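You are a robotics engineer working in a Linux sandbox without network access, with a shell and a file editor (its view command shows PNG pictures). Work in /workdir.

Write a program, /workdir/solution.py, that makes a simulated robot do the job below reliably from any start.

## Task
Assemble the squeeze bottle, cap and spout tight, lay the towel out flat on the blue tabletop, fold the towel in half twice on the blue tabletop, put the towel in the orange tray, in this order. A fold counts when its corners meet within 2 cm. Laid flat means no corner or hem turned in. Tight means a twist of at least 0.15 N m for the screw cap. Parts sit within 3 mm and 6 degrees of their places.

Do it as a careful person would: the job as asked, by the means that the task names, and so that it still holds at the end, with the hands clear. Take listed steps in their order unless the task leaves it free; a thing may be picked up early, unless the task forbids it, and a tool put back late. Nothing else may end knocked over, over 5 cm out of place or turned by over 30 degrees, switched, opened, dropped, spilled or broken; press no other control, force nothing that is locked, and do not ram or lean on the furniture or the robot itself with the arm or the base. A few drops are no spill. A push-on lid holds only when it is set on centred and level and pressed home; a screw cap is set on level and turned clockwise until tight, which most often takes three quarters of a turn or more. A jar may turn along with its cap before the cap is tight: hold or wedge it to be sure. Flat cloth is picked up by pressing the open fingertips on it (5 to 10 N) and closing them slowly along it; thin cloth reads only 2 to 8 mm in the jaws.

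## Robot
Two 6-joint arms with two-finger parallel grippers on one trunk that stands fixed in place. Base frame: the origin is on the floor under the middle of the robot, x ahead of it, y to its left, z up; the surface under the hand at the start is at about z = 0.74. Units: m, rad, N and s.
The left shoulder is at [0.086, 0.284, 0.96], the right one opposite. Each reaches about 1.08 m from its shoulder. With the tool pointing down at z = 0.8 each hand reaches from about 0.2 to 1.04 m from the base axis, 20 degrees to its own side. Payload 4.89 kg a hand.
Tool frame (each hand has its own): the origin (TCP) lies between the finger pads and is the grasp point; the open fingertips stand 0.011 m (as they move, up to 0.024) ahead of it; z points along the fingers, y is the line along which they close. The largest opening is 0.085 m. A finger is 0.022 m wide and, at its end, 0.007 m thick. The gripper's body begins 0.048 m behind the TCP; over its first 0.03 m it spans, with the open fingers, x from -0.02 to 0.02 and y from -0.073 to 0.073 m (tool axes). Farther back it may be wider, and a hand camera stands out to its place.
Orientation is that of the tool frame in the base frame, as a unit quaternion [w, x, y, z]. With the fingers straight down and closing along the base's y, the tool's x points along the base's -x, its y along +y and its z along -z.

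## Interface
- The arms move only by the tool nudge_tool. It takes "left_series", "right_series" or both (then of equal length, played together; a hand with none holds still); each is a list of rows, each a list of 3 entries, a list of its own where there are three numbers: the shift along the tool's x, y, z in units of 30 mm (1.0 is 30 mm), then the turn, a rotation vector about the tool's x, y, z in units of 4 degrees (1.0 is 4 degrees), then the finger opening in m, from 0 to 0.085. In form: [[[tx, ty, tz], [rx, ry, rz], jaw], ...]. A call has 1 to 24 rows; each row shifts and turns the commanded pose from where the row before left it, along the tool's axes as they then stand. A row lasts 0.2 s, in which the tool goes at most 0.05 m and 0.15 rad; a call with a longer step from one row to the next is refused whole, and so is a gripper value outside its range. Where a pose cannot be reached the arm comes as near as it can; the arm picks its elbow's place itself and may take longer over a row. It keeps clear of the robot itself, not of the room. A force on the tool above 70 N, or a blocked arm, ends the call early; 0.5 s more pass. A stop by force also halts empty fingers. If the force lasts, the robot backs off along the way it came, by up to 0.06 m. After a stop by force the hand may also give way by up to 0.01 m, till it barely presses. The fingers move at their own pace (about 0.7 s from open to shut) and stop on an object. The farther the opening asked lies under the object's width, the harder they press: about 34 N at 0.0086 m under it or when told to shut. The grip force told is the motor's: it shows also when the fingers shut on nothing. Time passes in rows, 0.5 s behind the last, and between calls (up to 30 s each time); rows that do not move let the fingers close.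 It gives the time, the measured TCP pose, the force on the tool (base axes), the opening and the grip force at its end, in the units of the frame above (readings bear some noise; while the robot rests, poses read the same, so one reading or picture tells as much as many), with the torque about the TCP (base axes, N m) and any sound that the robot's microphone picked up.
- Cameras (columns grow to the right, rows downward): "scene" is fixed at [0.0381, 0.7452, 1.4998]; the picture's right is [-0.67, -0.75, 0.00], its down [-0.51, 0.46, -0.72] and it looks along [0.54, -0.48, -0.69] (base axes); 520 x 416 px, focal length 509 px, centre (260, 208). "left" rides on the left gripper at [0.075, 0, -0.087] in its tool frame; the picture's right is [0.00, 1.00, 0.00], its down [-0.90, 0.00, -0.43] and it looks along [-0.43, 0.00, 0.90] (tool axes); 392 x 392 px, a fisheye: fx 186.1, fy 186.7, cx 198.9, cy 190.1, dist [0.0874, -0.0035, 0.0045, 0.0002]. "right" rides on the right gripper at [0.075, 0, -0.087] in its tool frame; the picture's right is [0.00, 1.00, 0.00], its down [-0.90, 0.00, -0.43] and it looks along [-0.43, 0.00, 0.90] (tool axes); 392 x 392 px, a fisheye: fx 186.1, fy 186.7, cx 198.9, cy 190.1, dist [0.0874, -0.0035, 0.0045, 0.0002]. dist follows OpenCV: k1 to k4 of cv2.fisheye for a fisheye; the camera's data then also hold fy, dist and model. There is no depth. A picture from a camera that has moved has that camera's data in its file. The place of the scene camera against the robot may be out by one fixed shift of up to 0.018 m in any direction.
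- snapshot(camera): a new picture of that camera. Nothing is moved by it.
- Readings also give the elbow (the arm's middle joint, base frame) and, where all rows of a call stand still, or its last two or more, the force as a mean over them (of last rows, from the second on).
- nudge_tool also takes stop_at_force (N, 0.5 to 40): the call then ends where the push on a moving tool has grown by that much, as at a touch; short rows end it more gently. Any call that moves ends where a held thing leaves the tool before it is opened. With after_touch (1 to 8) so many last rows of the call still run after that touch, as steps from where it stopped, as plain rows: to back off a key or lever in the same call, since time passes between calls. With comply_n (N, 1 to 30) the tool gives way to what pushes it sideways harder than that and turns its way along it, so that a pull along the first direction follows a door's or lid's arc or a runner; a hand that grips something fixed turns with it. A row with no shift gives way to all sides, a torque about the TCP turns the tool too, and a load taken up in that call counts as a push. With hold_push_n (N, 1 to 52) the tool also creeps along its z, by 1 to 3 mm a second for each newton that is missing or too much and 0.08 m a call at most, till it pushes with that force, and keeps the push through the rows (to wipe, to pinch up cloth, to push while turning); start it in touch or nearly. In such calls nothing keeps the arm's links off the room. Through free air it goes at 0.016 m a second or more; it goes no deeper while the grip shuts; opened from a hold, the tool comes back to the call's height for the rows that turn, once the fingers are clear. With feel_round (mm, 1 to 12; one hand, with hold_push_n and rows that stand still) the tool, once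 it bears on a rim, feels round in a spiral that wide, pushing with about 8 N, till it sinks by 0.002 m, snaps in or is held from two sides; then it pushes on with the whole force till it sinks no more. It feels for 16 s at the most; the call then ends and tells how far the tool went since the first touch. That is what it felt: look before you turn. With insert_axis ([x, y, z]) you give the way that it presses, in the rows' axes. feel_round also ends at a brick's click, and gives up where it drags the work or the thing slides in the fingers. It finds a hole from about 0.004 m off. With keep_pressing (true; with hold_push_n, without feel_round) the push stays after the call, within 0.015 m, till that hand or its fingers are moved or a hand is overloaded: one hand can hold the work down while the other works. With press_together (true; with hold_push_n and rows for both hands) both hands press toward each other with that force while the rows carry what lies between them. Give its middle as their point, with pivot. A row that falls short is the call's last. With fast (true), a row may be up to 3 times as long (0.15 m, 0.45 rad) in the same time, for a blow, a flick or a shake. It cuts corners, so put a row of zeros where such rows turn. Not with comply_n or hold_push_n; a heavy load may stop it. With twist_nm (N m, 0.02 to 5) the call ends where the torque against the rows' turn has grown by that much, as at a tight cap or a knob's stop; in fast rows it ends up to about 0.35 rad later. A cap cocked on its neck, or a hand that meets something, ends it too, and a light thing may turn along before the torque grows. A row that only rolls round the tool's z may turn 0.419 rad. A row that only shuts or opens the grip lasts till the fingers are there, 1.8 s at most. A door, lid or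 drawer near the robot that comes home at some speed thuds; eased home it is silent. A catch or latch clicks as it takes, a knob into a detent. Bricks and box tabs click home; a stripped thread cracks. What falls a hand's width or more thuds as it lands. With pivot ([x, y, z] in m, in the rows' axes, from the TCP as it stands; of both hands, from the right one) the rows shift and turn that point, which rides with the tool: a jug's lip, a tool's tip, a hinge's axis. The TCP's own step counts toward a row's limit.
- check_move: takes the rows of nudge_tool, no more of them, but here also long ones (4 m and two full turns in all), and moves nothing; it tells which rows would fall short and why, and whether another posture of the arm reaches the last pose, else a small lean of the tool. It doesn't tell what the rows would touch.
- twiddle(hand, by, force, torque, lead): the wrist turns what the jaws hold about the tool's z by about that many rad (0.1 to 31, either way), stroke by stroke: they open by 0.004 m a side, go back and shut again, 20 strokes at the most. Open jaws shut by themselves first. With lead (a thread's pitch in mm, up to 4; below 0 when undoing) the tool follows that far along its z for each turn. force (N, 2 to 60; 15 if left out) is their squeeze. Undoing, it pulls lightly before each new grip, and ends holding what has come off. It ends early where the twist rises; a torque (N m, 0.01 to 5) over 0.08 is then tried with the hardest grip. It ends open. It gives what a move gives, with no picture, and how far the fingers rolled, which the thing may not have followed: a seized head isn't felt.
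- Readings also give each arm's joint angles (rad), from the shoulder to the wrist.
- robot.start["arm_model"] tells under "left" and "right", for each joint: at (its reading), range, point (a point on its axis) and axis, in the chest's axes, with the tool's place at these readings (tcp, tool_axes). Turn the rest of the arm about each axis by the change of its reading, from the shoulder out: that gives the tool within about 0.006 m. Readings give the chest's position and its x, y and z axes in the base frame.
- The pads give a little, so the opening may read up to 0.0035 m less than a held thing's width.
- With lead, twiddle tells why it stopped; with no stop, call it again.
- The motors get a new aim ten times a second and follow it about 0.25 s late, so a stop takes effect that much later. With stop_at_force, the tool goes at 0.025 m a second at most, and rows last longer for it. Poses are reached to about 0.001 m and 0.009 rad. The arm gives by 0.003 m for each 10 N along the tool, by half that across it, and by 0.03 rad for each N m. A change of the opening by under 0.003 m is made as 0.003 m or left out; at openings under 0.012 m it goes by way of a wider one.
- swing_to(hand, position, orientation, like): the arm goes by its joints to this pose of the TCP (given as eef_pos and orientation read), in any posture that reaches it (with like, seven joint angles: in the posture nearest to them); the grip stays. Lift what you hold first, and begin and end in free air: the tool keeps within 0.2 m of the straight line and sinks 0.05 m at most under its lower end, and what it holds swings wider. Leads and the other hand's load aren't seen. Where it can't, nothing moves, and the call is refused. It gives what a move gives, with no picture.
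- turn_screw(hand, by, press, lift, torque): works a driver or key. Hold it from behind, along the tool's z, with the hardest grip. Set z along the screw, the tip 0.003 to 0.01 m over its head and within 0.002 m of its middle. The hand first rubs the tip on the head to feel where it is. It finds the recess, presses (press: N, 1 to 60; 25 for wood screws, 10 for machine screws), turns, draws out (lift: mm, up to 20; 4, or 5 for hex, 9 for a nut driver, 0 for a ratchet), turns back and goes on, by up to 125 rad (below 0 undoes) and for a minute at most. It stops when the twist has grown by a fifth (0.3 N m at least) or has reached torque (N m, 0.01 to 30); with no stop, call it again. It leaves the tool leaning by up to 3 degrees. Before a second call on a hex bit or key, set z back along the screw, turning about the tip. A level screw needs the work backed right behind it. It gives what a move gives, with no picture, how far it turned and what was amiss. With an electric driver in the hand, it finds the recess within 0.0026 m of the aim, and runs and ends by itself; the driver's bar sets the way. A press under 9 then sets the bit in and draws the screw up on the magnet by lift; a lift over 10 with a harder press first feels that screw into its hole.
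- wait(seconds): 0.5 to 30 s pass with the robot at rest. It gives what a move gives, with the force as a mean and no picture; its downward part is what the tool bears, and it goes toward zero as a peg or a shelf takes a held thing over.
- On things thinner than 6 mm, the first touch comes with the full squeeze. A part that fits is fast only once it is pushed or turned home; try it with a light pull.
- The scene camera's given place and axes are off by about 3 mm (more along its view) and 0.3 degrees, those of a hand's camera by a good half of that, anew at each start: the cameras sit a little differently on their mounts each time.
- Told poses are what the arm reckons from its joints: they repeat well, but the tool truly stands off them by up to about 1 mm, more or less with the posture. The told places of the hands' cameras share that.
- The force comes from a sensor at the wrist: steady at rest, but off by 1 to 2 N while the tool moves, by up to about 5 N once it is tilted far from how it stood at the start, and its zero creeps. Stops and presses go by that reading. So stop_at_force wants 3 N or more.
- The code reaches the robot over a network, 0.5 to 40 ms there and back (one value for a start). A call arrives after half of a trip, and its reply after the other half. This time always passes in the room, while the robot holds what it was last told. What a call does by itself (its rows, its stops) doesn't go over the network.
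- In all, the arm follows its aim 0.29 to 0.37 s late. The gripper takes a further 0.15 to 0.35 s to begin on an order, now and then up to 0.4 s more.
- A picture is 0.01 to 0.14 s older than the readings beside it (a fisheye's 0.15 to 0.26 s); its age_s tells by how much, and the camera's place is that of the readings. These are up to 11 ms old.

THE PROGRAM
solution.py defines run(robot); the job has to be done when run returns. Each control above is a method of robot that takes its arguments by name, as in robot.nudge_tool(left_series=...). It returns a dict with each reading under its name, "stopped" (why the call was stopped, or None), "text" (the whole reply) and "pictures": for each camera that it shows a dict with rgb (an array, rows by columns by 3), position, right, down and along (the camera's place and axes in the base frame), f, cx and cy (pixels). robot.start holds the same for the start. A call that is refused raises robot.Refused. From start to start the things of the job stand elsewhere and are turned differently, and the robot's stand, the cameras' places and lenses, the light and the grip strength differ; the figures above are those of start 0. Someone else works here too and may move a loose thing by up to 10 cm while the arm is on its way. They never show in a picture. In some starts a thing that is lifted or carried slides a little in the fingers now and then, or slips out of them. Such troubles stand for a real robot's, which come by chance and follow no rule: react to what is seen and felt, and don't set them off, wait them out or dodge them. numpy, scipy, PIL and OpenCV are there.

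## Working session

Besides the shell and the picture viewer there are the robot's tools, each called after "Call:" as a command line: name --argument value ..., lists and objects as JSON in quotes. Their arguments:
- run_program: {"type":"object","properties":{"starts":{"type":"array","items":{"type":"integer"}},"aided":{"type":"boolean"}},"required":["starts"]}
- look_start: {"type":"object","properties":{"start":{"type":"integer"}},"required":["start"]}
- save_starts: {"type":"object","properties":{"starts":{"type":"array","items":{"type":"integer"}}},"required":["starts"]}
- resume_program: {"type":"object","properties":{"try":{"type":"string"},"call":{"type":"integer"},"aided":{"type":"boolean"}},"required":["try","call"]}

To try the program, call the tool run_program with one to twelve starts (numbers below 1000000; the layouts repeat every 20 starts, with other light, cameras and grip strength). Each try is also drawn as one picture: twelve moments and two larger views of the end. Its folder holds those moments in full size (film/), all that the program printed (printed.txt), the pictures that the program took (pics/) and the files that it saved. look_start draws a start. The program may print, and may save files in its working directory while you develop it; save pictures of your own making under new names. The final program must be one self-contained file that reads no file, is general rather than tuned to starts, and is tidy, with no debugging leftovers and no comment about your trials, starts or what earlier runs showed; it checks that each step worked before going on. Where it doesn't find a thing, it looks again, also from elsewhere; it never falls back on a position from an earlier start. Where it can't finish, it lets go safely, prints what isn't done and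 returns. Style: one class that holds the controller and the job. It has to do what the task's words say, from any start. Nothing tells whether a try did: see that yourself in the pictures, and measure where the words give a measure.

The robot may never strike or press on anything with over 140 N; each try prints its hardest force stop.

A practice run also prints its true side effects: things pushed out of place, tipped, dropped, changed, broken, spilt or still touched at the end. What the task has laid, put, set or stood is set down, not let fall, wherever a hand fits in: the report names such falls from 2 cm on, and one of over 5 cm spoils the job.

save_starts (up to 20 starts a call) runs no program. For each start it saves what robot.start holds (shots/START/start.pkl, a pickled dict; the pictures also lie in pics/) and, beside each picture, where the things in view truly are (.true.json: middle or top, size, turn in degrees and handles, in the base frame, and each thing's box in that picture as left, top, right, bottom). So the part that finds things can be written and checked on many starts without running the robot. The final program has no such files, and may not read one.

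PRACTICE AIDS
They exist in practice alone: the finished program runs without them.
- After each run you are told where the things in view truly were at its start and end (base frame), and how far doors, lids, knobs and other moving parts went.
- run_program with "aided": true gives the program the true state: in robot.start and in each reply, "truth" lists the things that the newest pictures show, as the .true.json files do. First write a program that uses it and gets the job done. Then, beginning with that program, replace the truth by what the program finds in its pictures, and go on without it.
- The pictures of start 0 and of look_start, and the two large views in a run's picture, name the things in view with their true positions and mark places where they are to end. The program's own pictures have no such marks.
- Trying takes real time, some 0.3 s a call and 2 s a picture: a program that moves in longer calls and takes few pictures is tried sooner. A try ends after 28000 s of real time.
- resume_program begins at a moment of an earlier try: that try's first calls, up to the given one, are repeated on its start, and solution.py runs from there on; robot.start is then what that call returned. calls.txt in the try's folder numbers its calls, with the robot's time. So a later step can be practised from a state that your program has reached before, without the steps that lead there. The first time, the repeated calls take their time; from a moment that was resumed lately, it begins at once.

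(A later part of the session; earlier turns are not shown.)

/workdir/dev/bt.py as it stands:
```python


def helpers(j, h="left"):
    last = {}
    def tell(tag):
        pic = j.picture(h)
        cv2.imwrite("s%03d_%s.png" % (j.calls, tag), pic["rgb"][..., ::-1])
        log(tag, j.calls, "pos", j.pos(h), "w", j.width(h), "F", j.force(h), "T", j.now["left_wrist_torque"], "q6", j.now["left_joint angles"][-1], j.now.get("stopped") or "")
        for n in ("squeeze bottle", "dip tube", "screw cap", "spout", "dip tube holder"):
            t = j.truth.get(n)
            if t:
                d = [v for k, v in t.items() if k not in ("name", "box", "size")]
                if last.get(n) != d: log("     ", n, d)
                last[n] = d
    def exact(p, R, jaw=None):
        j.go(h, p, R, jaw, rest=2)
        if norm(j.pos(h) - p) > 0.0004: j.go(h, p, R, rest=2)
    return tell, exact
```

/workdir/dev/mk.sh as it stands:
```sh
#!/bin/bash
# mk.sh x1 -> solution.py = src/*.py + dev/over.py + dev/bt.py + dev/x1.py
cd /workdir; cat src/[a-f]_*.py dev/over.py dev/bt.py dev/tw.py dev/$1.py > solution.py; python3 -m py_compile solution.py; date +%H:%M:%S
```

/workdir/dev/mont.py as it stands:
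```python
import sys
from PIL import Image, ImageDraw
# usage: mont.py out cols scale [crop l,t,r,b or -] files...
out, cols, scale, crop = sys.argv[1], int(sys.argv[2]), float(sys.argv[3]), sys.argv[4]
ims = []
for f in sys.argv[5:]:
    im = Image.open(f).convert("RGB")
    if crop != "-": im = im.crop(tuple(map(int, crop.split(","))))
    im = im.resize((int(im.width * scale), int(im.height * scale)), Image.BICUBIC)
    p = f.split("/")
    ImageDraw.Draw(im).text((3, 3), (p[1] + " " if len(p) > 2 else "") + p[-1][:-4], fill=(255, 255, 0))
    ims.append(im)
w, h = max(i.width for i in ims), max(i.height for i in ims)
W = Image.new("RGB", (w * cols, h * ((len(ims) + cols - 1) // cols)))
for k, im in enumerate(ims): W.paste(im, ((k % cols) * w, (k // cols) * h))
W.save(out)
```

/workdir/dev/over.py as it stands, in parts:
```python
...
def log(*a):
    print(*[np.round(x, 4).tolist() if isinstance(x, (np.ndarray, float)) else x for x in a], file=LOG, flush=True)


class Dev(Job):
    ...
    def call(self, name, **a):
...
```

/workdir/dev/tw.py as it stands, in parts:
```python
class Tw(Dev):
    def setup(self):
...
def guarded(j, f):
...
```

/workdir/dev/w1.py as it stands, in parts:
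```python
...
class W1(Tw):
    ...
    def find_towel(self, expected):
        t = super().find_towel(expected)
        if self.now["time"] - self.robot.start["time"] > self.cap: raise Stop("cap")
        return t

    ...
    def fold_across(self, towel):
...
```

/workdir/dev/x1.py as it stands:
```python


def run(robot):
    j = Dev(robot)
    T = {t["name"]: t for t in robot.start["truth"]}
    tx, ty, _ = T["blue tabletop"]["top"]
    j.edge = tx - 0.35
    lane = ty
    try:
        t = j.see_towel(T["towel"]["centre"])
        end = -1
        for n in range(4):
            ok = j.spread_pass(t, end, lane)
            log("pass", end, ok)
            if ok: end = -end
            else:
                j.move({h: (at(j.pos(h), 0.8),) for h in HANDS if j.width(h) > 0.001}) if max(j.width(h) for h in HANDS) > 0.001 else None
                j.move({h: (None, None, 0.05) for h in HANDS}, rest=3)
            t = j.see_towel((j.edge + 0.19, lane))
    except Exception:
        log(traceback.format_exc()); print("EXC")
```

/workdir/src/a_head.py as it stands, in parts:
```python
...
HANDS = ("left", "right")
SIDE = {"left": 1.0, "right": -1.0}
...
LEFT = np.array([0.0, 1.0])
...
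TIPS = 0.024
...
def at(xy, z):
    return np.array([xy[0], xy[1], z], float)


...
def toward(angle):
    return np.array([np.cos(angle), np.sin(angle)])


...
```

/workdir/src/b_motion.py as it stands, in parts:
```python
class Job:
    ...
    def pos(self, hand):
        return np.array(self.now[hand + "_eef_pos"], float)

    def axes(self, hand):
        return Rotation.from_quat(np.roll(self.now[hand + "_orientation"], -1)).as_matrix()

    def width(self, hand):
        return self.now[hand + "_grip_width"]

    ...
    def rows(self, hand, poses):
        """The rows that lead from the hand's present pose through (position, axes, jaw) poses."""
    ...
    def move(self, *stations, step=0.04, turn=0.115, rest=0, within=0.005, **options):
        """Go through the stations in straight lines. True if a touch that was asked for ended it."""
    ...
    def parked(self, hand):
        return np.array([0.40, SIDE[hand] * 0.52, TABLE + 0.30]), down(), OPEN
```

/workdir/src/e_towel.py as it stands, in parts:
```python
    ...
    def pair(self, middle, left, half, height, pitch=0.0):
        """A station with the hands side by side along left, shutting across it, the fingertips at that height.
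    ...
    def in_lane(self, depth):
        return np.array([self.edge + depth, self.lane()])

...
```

View /workdir/tmp/a.png

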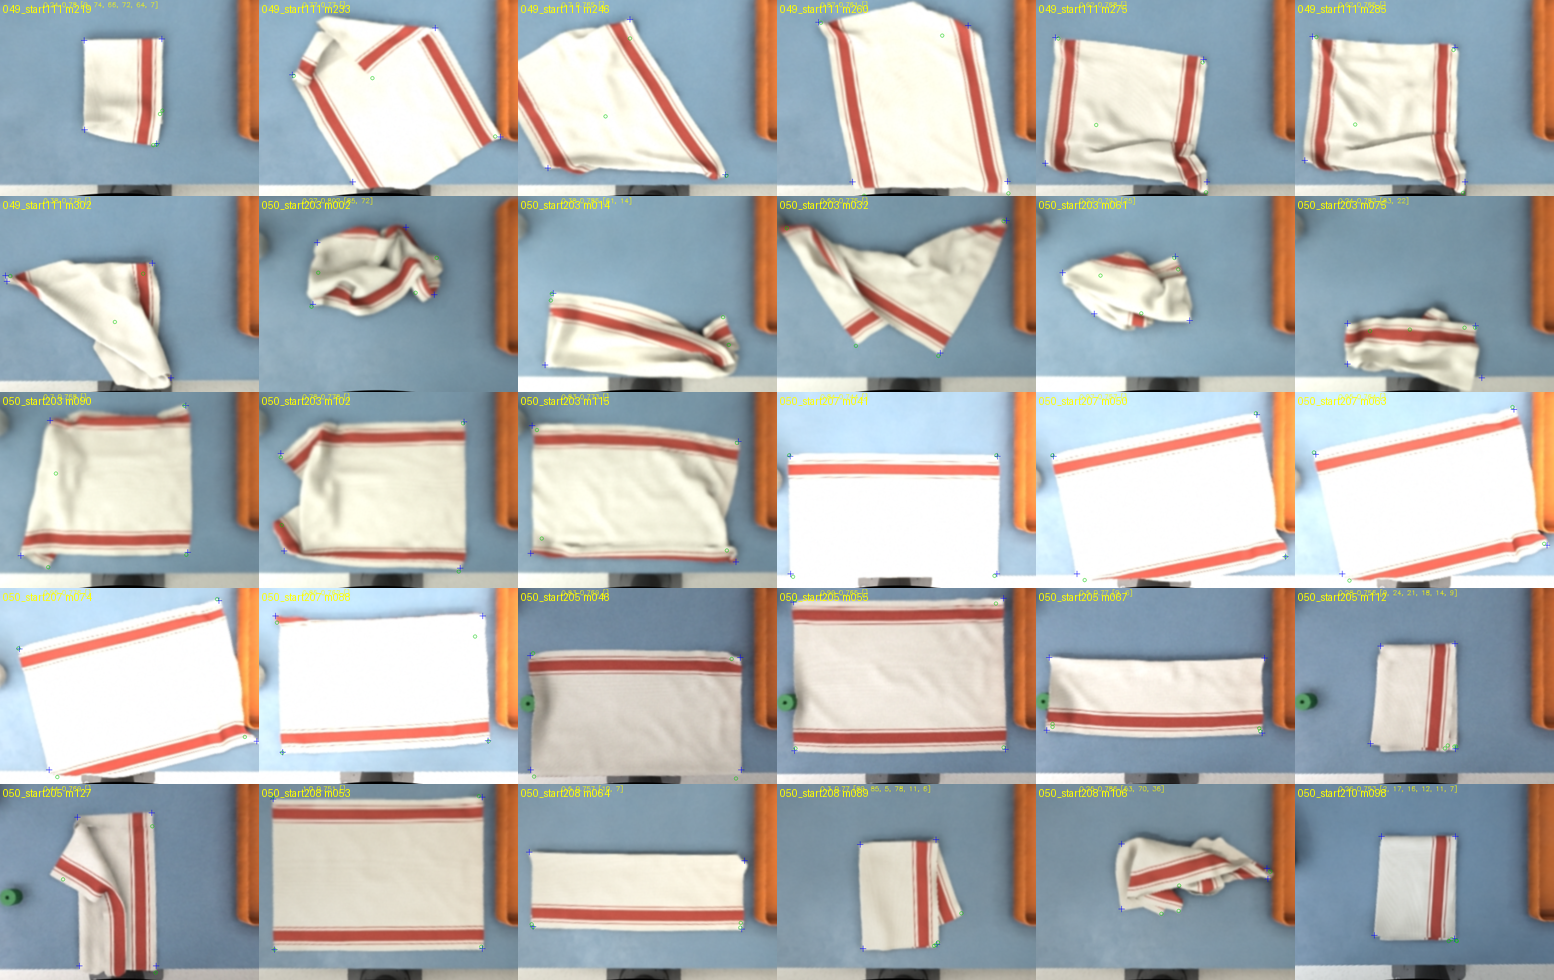

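```bash
cd /workdir
cat > dev/w2.py <<'E'


class W2(Tw):
    tracking = False

    def play(self, series, **options):
        r = super().play(series, **options)
        if self.tracking and all(self.width(h) < 0.012 for h in series):
            self.track("", list(series))
        return r

    def track(self, tag, hands=HANDS):
        for cam in ("right", "scene"):
            pic = self.call("snapshot", camera=cam)["pictures"][cam]
            cv2.imwrite("h%03d%s.png" % (self.calls, tag), pic["rgb"][..., ::-1])
            if cam == "right":
                tips = np.mean([self.pos(h) + TIPS * self.axes(h)[:, 2] for h in hands], axis=0)
                log("  track", tag, self.calls, tips, ((np.array(self.truth["towel"]["own_corners"]) - tips) * 1000).round().astype(int).tolist())


def run(robot):
    j = W2(robot); j.setup()
    def f():
        towel = j.find_towel(j.in_lane(0.18))
        j.tracking = True
        j.fold_across(towel)
        j.tracking = False
        j.find_towel(j.in_lane(0.18))
    guarded(j, f)
E
sh dev/mk.sh w2
```

```text
13:19:23
```

Call:
resume_program --try "049_start116" --call 173 --aided true

```text
start 116: the program ran to its end; ended at 466 s after 31 calls; force stops 0; side effects: none; picture: runs/051_start116/film.png
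truly, at the start (base frame, m): squeeze bottle middle [0.542, 0.478, 0.804], turned 86.0 degrees; dip tube middle [0.705, 0.334, 0.806], turned -99.0 degrees; screw cap middle [0.521, 0.327, 0.752], turned 121.0 degrees; spout middle [0.693, 0.281, 0.806], turned -99.0 degrees; towel middle [0.616, 0.048, 0.759], its own corners [[0.533, 0.008, 0.741], [0.573, -0.058, 0.741], [0.649, 0.158, 0.741], [0.578, 0.179, 0.741]], 27% lying open; blue tabletop top [0.67, 0.05, 0.74], turned 90.0 degrees; tray top [0.56, -0.315, 0.744], turned -90.0 degrees; dip tube holder middle [0.701, 0.311, 0.765], turned -99.0 degrees; lens tissues carton middle [0.79, 0.64, 0.757], turned -93.0 degrees; orange tray middle [0.56, -0.315, 0.757], turned -90.0 degrees; wash powder carton middle [0.93, 0.65, 0.82], turned -96.0 degrees; squeeze bottle leaflet middle [0.886, 0.255, 0.873], turned -97.0 degrees
truly, at the end (base frame, m): squeeze bottle middle [0.541, 0.479, 0.804], turned 87.0 degrees; dip tube middle [0.541, 0.478, 0.81], turned -98.0 degrees; screw cap middle [0.541, 0.479, 0.867], turned 114.0 degrees; spout middle [0.55, 0.478, 0.896], turned -3.0 degrees; towel middle [0.463, 0.027, 0.744], its own corners [[0.361, -0.049, 0.741], [0.362, -0.045, 0.743], [0.356, -0.048, 0.745], [0.363, -0.048, 0.747]], 27% lying open; blue tabletop top [0.67, 0.05, 0.74], turned 90.0 degrees; tray top [0.56, -0.315, 0.744], turned -90.0 degrees; dip tube holder middle [0.701, 0.311, 0.765], turned -99.0 degrees; squeeze bottle leaflet middle [0.886, 0.255, 0.873], turned -97.0 degrees; orange tray middle [0.56, -0.315, 0.757], turned -90.0 degrees
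```

```bash
cd /workdir; cat runs/051_*/log.txt | cut -c1-200
```

```text
see 2 t 416 0.5 0.756 [9, 10] [0.743, 0.741, 0.741, 0.743]
   3 sense 1
  track  9 [0.48, 0.0418, 0.7432] [[-82, -204, 0], [-75, -201, -2], [-78, 198, -2], [-81, 189, 0]]
   10 pinched [0.0064, 0.0032]
  track  12 [0.4364, 0.0408, 0.9741] [[-66, -54, -200], [-58, -50, -202], [-80, -25, -205], [-80, -26, -196]]
  track  15 [0.3497, 0.0368, 0.9774] [[15, -81, -200], [15, -71, -202], [-18, -80, -206], [-16, -82, -197]]
  track  18 [0.2403, 0.0369, 0.9778] [[10, -82, -201], [10, -71, -203], [-23, -80, -206], [-22, -83, -196]]
  track  21 [0.4118, 0.0372, 0.8032] [[-106, -88, -136], [-107, -79, -136], [-129, -85, -138], [-128, -87, -128]]
  track  24 [0.5548, 0.0369, 0.7559] [[-196, -87, -15], [-195, -83, -13], [-202, -86, -11], [-194, -86, -9]]
see 30 t 466 0.27 0.755 [5, 6, 7, 6, 5, 7] [[1, -2, -3], [2, 3, -1], [-5, -1, 1], [3, -1, 3]]
```

```bash
cd /workdir; python3 - <<'E'
import pickle
for f in ('049_start116/p173','049_start116/p189','049_start110/p197','049_start110/p213'):
    d=pickle.load(open('/workdir/runs/%s.pkl'%f,'rb')); print(f, d['truth']['towel'])
E
awk '$1>=175 && $1<=188' runs/049_start116/trace.txt | cut -c1-250; python3 dev/mont.py tmp/a.png 2 2.0 180,90,450,400 runs/049_start116/m189.png runs/049_start110/m213.png;  python3 dev/mont.py tmp/b.png 5 0.75 - runs/051_start116/h0*.png
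```

```text
049_start116/p173 {'name': 'towel', 'centre': [0.472, 0.04, 0.743], 'corners': [[0.403, 0.262, 0.741], [0.394, -0.178, 0.743], [0.55, -0.178, 0.755], [0.552, 0.258, 0.755]], 'top_z': 0.756, 'own_corners': [[0.394, -0.178, 0.743], [0.402, -0.174, 0.741], [0.403, 0.262, 0.741], [0.398, 0.253, 0.743]], 'lies_open': 0.5}
049_start116/p189 {'name': 'towel', 'centre': [0.456, 0.048, 0.744], 'corners': [[0.359, -0.043, 0.741], [0.571, -0.046, 0.754], [0.573, 0.111, 0.755], [0.367, 0.147, 0.741]], 'top_z': 0.768, 'own_corners': [[0.359, -0.043, 0.741], [0.327, 0.031, 0.741], [0.323, 0.027, 0.745], [0.36, -0.035, 0.743]], 'lies_open': 0.29}
049_start110/p197 {'name': 'towel', 'centre': [0.474, 0.089, 0.742], 'corners': [[0.399, 0.305, 0.741], [0.399, -0.131, 0.742], [0.556, -0.128, 0.754], [0.552, 0.307, 0.754]], 'top_z': 0.755, 'own_corners': [[0.399, -0.131, 0.742], [0.405, -0.128, 0.741], [0.403, 0.308, 0.741], [0.399, 0.305, 0.741]], 'lies_open': 0.52}
049_start110/p213 {'name': 'towel', 'centre': [0.46, 0.091, 0.746], 'corners': [[0.379, -0.02, 0.741], [0.561, 0.004, 0.751], [0.575, 0.159, 0.751], [0.366, 0.187, 0.768]], 'top_z': 0.77, 'own_corners': [[0.379, -0.02, 0.741], [0.329, 0.071, 0.741], [0.327, 0.076, 0.742], [0.366, 0.004, 0.741]], 'lies_open': 0.3}
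175 nudge_tool t=420.9 {} | l [0.5517, 0.1006, 0.8913] F[-1.1, 0.4, 0.7] T[-0.06, -0.16, 0.0] w0.0852 | r [0.4069, -0.0169, 0.892] F[0.4, -1.3, 0.8] T[0.16, 0.06, 0.01] w0.0852 []
176 nudge_tool t=422.4 {} | l [0.5796, 0.0435, 0.8837] F[-1.1, 0.6, 0.5] T[-0.09, -0.17, -0.02] w0.0852 | r [0.3783, 0.0399, 0.8836] F[-0.3, 0.1, -0.3] T[-0.04, -0.03, 0.02] w0.0852 []
177 nudge_tool t=424.3 {} | l [0.5424, 0.0427, 0.7894] F[-0.9, 0.3, 0.5] T[-0.03, -0.14, -0.01] w0.0484 | r [0.4167, 0.0405, 0.7888] F[-1.0, -1.0, -0.1] T[0.12, -0.13, 0.02] w0.0484 []
178 nudge_tool t=426.0 {'stop_at_force': 5} | l [0.5415, 0.0426, 0.768] F[-1.1, 0.0, 0.3] T[0.01, -0.18, -0.01] w0.0484 | r [0.4168, 0.0405, 0.7679] F[-0.6, -0.2, 0.8] T[0.01, -0.07, 0.0] w0.0484 []
179 nudge_tool t=435.5 {'hold_push_n': 9} | l [0.5414, 0.0425, 0.7665] F[-0.5, 0.1, 9.5] T[0.02, -0.32, 0.0] w0.0036 | r [0.4174, 0.0411, 0.7672] F[-1.1, -0.7, 9.1] T[0.19, 0.06, 0.03] w0.0036 []
180 nudge_tool t=441.0 {} | l [0.4906, 0.0725, 0.9976] F[-0.9, 0.2, 0.4] T[0.0, -0.16, -0.06] w0.0036 | r [0.3832, 0.0097, 0.9981] F[0.6, -0.9, 1.3] T[0.09, 0.13, 0.01] w0.0024 []
181 nudge_tool t=444.9 {} | l [0.3514, 0.1011, 1.0009] F[-1.7, 0.1, 0.3] T[-0.03, -0.13, -0.04] w0.0036 | r [0.351, -0.0241, 1.002] F[-0.2, -0.1, -0.1] T[0.0, -0.03, -0.01] w0.0024 []
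182 nudge_tool t=447.4 {} | l [0.241, 0.1, 1.0009] F[-0.5, 0.3, 0.5] T[0.0, -0.13, -0.01] w0.0036 | r [0.2414, -0.0248, 1.0008] F[0.7, -1.0, -0.1] T[0.14, 0.12, 0.01] w0.0024 []
183 nudge_tool t=453.1 {} | l [0.4209, 0.1007, 0.8251] F[-1.9, -0.1, -0.6] T[0.02, -0.22, -0.04] w0.0036 | r [0.4217, -0.0242, 0.8258] F[-0.9, -0.6, -1.1] T[0.07, -0.06, -0.06] w0.0024 []
184 nudge_tool t=456.1 {} | l [0.5699, 0.1018, 0.7751] F[-1.8, -0.5, -1.0] T[0.05, -0.19, -0.07] w0.0036 | r [0.5695, -0.0238, 0.7746] F[-1.7, -0.3, -2.4] T[0.05, 0.01, -0.08] w0.0024 []
185 nudge_tool t=458.2 {} | l [0.5856, 0.1015, 0.7754] F[-1.7, -0.4, -0.9] T[0.04, -0.16, -0.08] w0.0300 | r [0.5845, -0.0237, 0.775] F[-1.6, -0.4, -3.3] T[0.07, 0.11, -0.08] w0.0300 []
186 nudge_tool t=459.8 {} | l [0.5853, 0.1014, 0.8556] F[-1.8, -0.5, -1.0] T[0.05, -0.15, -0.08] w0.0300 | r [0.585, -0.0237, 0.8555] F[-0.8, -0.5, -3.0] T[0.09, 0.16, -0.08] w0.0300 []
187 nudge_tool t=460.9 {} | l [0.5847, 0.1016, 0.9095] F[-1.7, -0.2, -0.9] T[0.02, -0.16, -0.06] w0.0300 | r [0.5847, -0.0239, 0.9099] F[-0.5, -1.4, -3.1] T[0.19, 0.21, -0.16] w0.0300 []
188 nudge_tool t=464.8 {} | l [0.4001, 0.5196, 1.041] F[-0.9, 0.2, 0.4] T[-0.04, -0.15, -0.01] w0.0852 | r [0.5663, 0.0392, 1.0197] F[-0.6, -1.1, 0.0] T[0.12, -0.08, 0.0] w0.0852 []
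```

View /workdir/tmp/a.png

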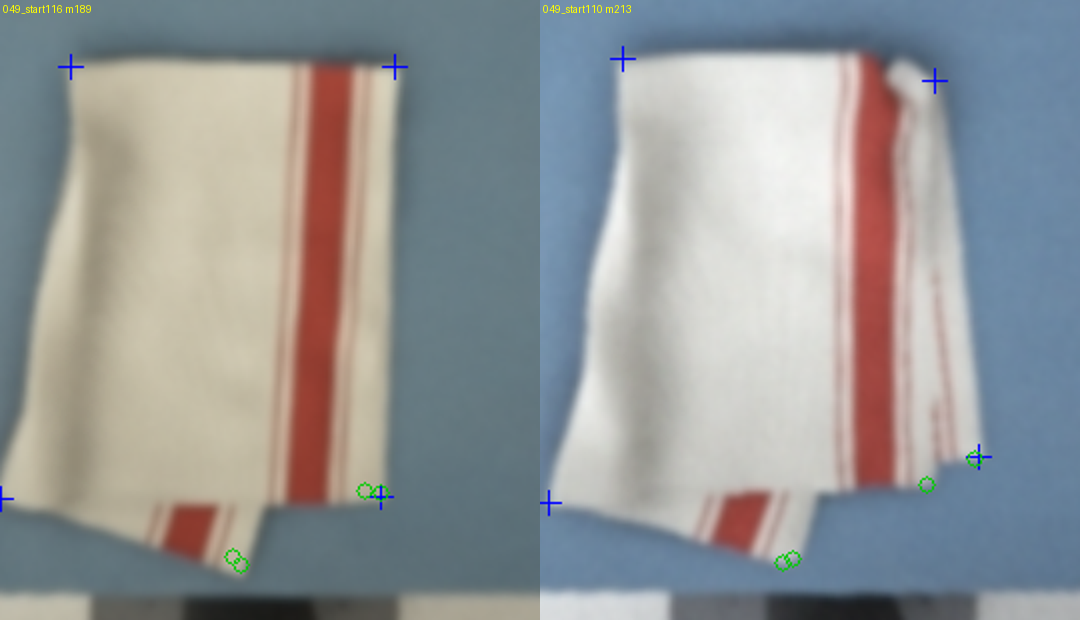

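View /workdir/tmp/b.png

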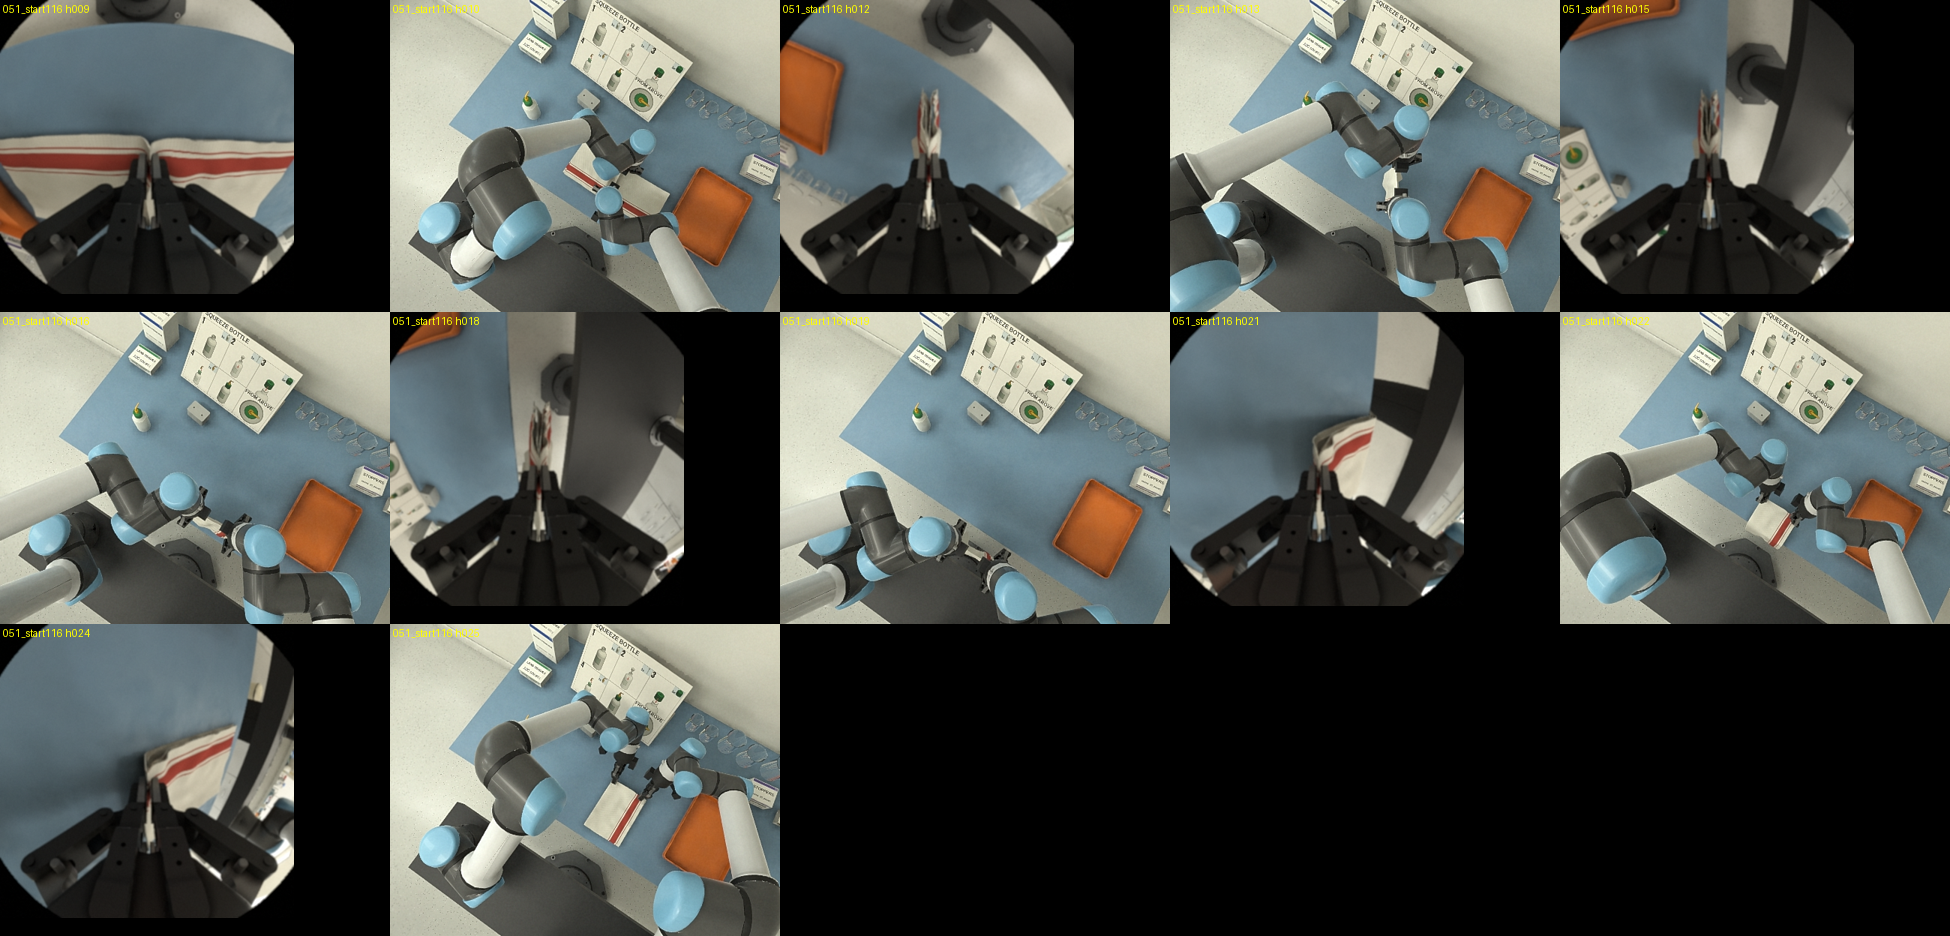

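```bash
cd /workdir; grep -l 'left the tool' runs/0[2-5]*/trace.txt | while read f; do grep -H 'left the tool' $f | sed -E 's/F\[[^]]*\] T\[[^]]*\]//g' | cut -c1-210; done | head -40; python3 - <<'E'
import pickle,glob,numpy as np
for s in range(20):
    fs=glob.glob('/workdir/runs/00[45]_start%d/*.pkl'%s)
    T={}
    for f in sorted(fs):
        d=pickle.load(open(f,'rb')); t=d['truth']
        T.update(t if isinstance(t,dict) else {x['name']:x for x in t})
    try:
        tx,ty,_=T['blue tabletop']['top']
        print(s, round(tx-.36,2), ty, [(round(T[n]['centre'][0]-tx+.36,2), round(T[n]['centre'][1]-ty+.0125,2)) for n in ('squeeze bottle','screw cap','dip tube holder')])
    except Exception as e: print(s,e)
E
```

```text
runs/037_start5/trace.txt:7 nudge_tool t=21.6 {} | l [0.5792, 0.2065, 0.8776]  w0.0000 | r [0.5296, 0.0061, 0.8779]  w0.0027 ['stopped in row 5 (left hand): the held thing left the tool; the commanded pose is n
runs/045_start3/trace.txt:38 nudge_tool t=66.9 {} | l [0.8156, 0.5083, 0.9496]  w0.0000 ['heard: thud', 'stopped in row 6 (left hand): the held thing left the tool; the commanded pose is now the measured one']
runs/046_start0/trace.txt:46 nudge_tool t=74.5 {} | l [0.5923, 0.4392, 1.018]  w0.0179 ['heard: thud', 'stopped in row 3 (left hand): the held thing left the tool; the commanded pose is now the measured one']
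runs/046_start3/trace.txt:19 nudge_tool t=28.6 {} | l [0.5438, 0.4237, 0.8924]  w0.0000 ['stopped in row 9 (left hand): the held thing left the tool; the commanded pose is now the measured one']
runs/047_start12/trace.txt:132 nudge_tool t=215.8 {} | l [0.8114, 0.3688, 0.9782]  w0.0000 ['heard: thud', 'stopped in row 7 (left hand): the held thing left the tool; the commanded pose is now the measured one
runs/049_start110/trace.txt:22 nudge_tool t=32.9 {} | l [0.4436, 0.4892, 0.8934]  w0.0000 ['stopped in row 8 (left hand): the held thing left the tool; the commanded pose is now the measured one']
runs/049_start113/trace.txt:72 nudge_tool t=108.1 {} | l [0.5928, 0.3358, 0.9782]  w0.0000 ['heard: thud', 'stopped in row 9 (left hand): the held thing left the tool; the commanded pose is now the measured one
runs/049_start113/trace.txt:124 nudge_tool t=186.1 {} | l [0.5966, 0.5508, 0.9524]  w0.0000 ['heard: thud, thud, thud', 'stopped in row 16 (left hand): the held thing left the tool; the commanded pose is now th
runs/050_start208/trace.txt:96 nudge_tool t=260.3 {} | l [0.5989, 0.089, 0.8363]  w0.0000 | r [0.5648, -0.0531, 0.8361]  w0.0021 ['stopped in row 3 (left hand): the held thing left the tool; the commanded pose 
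0 0.36 0.05 [(0.38, 0.5), (0.11, 0.4), (0.39, 0.38)]
1 0.41 -0.05 [(0.3, 0.34), (0.13, 0.38), (0.4, 0.23)]
2 0.36 0.0 [(0.28, 0.35), (0.11, 0.35), (0.39, 0.29)]
3 0.36 0.05 [(0.32, 0.26), (0.45, 0.47), (0.35, 0.4)]
4 0.31 0.05 [(0.07, 0.16), (0.19, 0.43), (0.36, 0.34)]
5 0.31 0.05 [(0.26, 0.46), (0.15, 0.21), (0.37, 0.29)]
6 0.36 -0.1 [(0.11, 0.34), (0.22, 0.32), (0.39, 0.29)]
7 0.31 0.0 [(0.2, 0.27), (0.2, 0.42), (0.3, 0.36)]
8 0.41 0.05 [(0.36, 0.47), (0.47, 0.43), (0.45, 0.29)]
9 0.31 0.05 [(0.45, 0.48), (0.3, 0.25), (0.34, 0.33)]
10 0.31 0.1 [(0.2, 0.28), (0.24, 0.48), (0.43, 0.27)]
11 0.41 0.1 [(0.15, 0.36), (0.29, 0.33), (0.42, 0.3)]
12 0.46 0.0 [(0.23, 0.33), (0.36, 0.38), (0.42, 0.25)]
13 0.41 -0.05 [(0.2, 0.36), (0.31, 0.32), (0.39, 0.34)]
14 0.31 0.1 [(0.24, 0.43), (0.19, 0.21), (0.4, 0.27)]
15 0.36 0.0 [(0.16, 0.23), (0.2, 0.34), (0.4, 0.27)]
16 0.31 0.05 [(0.23, 0.44), (0.21, 0.29), (0.39, 0.27)]
17 0.31 -0.1 [(0.09, 0.27), (0.23, 0.41), (0.44, 0.29)]
18 0.41 -0.05 [(0.2, 0.28), (0.14, 0.34), (0.4, 0.32)]
19 0.46 -0.1 [(0.08, 0.21), (0.46, 0.38), (0.31, 0.35)]
```

```bash
cd /workdir
cp -r src tmp/src_1350
cat > dev/w3.py <<'E'


def run(robot):
    j = Tw(robot); j.setup()
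    j.move({h: j.parked(h) for h in HANDS})
    def why(*st):
        series = {h + "_series": j.rows(h, [(*s[h][:2], j.jaw[h]) for s in st]) for h in st[0]}
        t = j.call("check_move", **series)["text"]
        import re
        m = re.findall(r"row (\d+): ([^;)]*)", t)
        return "ok" if "fall short" not in t else "%s:%s" % (m[0][0], m[0][1][-14:]) if m else t[:80]
    for edge, ty in [(.31, -.1), (.31, 0), (.31, .05), (.31, .1), (.36, -.1), (.36, 0), (.36, .05), (.41, -.05), (.41, .05), (.41, .1), (.46, 0), (.46, -.1)]:
        j.edge = edge
        j.places["tray"].middle = np.array([edge + .25, ty - .365])
        out = []
        for sense in (1, -1):
            for half in (0.059, 0.054, 0.049):
                middle = j.in_lane(0.165)
                angle = np.pi / 2 - sense * (np.pi / 2 - 0.02)
                lines = [toward(a) for a in np.linspace(angle, np.pi / 2, 7)]
                def tight(m, line, h):
                    st = j.pair(m, line, 0.059, h)
                    return {k: (p - SIDE[k] * (0.059 - half) * at(line, 0), r) for k, (p, r) in st.items()}
                approach = [j.pair(middle, LEFT, 0.2, 0.15), j.pair(middle, lines[0], 0.1, 0.12)]
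                turn = [tight(p, line, .2375) for p, line in zip(np.linspace(middle, j.in_lane(0.04), 7), lines)]
                out.append(why(*approach, tight(middle, lines[0], 0.0), *turn))
        path = [(0.04, .2375, 0), (-0.07, .2375, 0), (-0.07, 0.10, 0.15), (-0.02, 0.05, 0.45), (0.04, 0.035, 0.5), (0.15, 0.03, 0.55), (0.245, 0.016, 0.62), (0.26, 0.016, 0.62), (0.26, 0.1, 0.62), (0.26, 0.15, 0.62)]
        out.append(why(*[j.pair(j.in_lane(d), LEFT, .059, h, p) for d, h, p in path]))
        path = [(0.1, .2, 0), (0.003, .024, 0), (-.012, .009, 0), (-.035, .009, 0), (-.035, .09, 0)]
        out.append(why(*[j.pair(j.in_lane(d), LEFT, .19, h, p) for d, h, p in path]))
        log(edge, ty, out)
E
sh dev/mk.sh w3
```

```text
13:42:45
```

Call:
run_program --starts '[200]' --aided true

```text
start 200: the program ran to its end; ended at 5 s after 97 calls; force stops 0; side effects: none; picture: runs/052_start200/film.png
truly, at the start (base frame, m): squeeze bottle middle [0.739, 0.541, 0.804], turned -37.0 degrees; dip tube middle [0.734, 0.434, 0.806], turned -59.0 degrees; screw cap middle [0.469, 0.439, 0.752], turned -122.0 degrees; spout middle [0.759, 0.385, 0.806], turned -59.0 degrees; towel middle [0.65, 0.091, 0.76], its own corners [[0.599, 0.023, 0.741], [0.655, -0.021, 0.743], [0.639, 0.209, 0.741], [0.576, 0.231, 0.741]], 28% lying open; blue tabletop top [0.72, 0.05, 0.74], turned 90.0 degrees; tray top [0.61, -0.315, 0.744], turned -90.0 degrees; orange tray middle [0.61, -0.315, 0.757], turned -90.0 degrees; dip tube holder middle [0.747, 0.413, 0.765], turned -59.0 degrees
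truly, at the end (base frame, m): squeeze bottle middle [0.739, 0.541, 0.804], turned -37.0 degrees; dip tube middle [0.734, 0.434, 0.806], turned -59.0 degrees; screw cap middle [0.469, 0.439, 0.752], turned -122.0 degrees; spout middle [0.759, 0.385, 0.806], turned -59.0 degrees; towel middle [0.65, 0.091, 0.76], its own corners [[0.599, 0.023, 0.741], [0.655, -0.021, 0.743], [0.639, 0.209, 0.741], [0.576, 0.231, 0.741]], 28% lying open; blue tabletop top [0.72, 0.05, 0.74], turned 90.0 degrees; tray top [0.61, -0.315, 0.744], turned -90.0 degrees; orange tray middle [0.61, -0.315, 0.757], turned -90.0 degrees
```

```bash
cd /workdir; cat runs/052_*/log.txt | cut -c1-250
```

```text
0.31 -0.1 ['ok', 'ok', 'ok', 'ok', '4: the other arm', '3: the other arm', 'ok', "3:e robot's body"]
0.31 0 ['ok', 'ok', 'ok', 'ok', 'ok', 'ok', 'ok', 'ok']
0.31 0.05 ['ok', 'ok', 'ok', 'ok', 'ok', 'ok', 'ok', 'ok']
0.31 0.1 ['ok', '4: the other arm', '3: the other arm', 'ok', 'ok', 'ok', 'ok', "4:e robot's body"]
0.36 -0.1 ['ok', 'ok', 'ok', 'ok', '4: the other arm', '3: the other arm', 'ok', 'ok']
0.36 0 ['ok', 'ok', 'ok', 'ok', 'ok', 'ok', 'ok', 'ok']
0.36 0.05 ['ok', 'ok', '4: the other arm', 'ok', 'ok', 'ok', 'ok', 'ok']
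0.41 -0.05 ['ok', 'ok', 'ok', 'ok', '4: the other arm', '3: the other arm', 'ok', 'ok']
0.41 0.05 ['ok', 'ok', '3: the other arm', 'ok', 'ok', 'ok', 'ok', 'ok']
0.41 0.1 ['ok', '3: the other arm', '3: the other arm', 'ok', 'ok', 'ok', 'ok', 'ok']
0.46 0 ['ok', 'ok', '4: the other arm', 'ok', 'ok', '4: the other arm', 'ok', 'ok']
0.46 -0.1 ['ok', 'ok', 'ok', '4: the other arm', '3: the other arm', '3: the other arm', '8:t the shoulder', 'ok']
```

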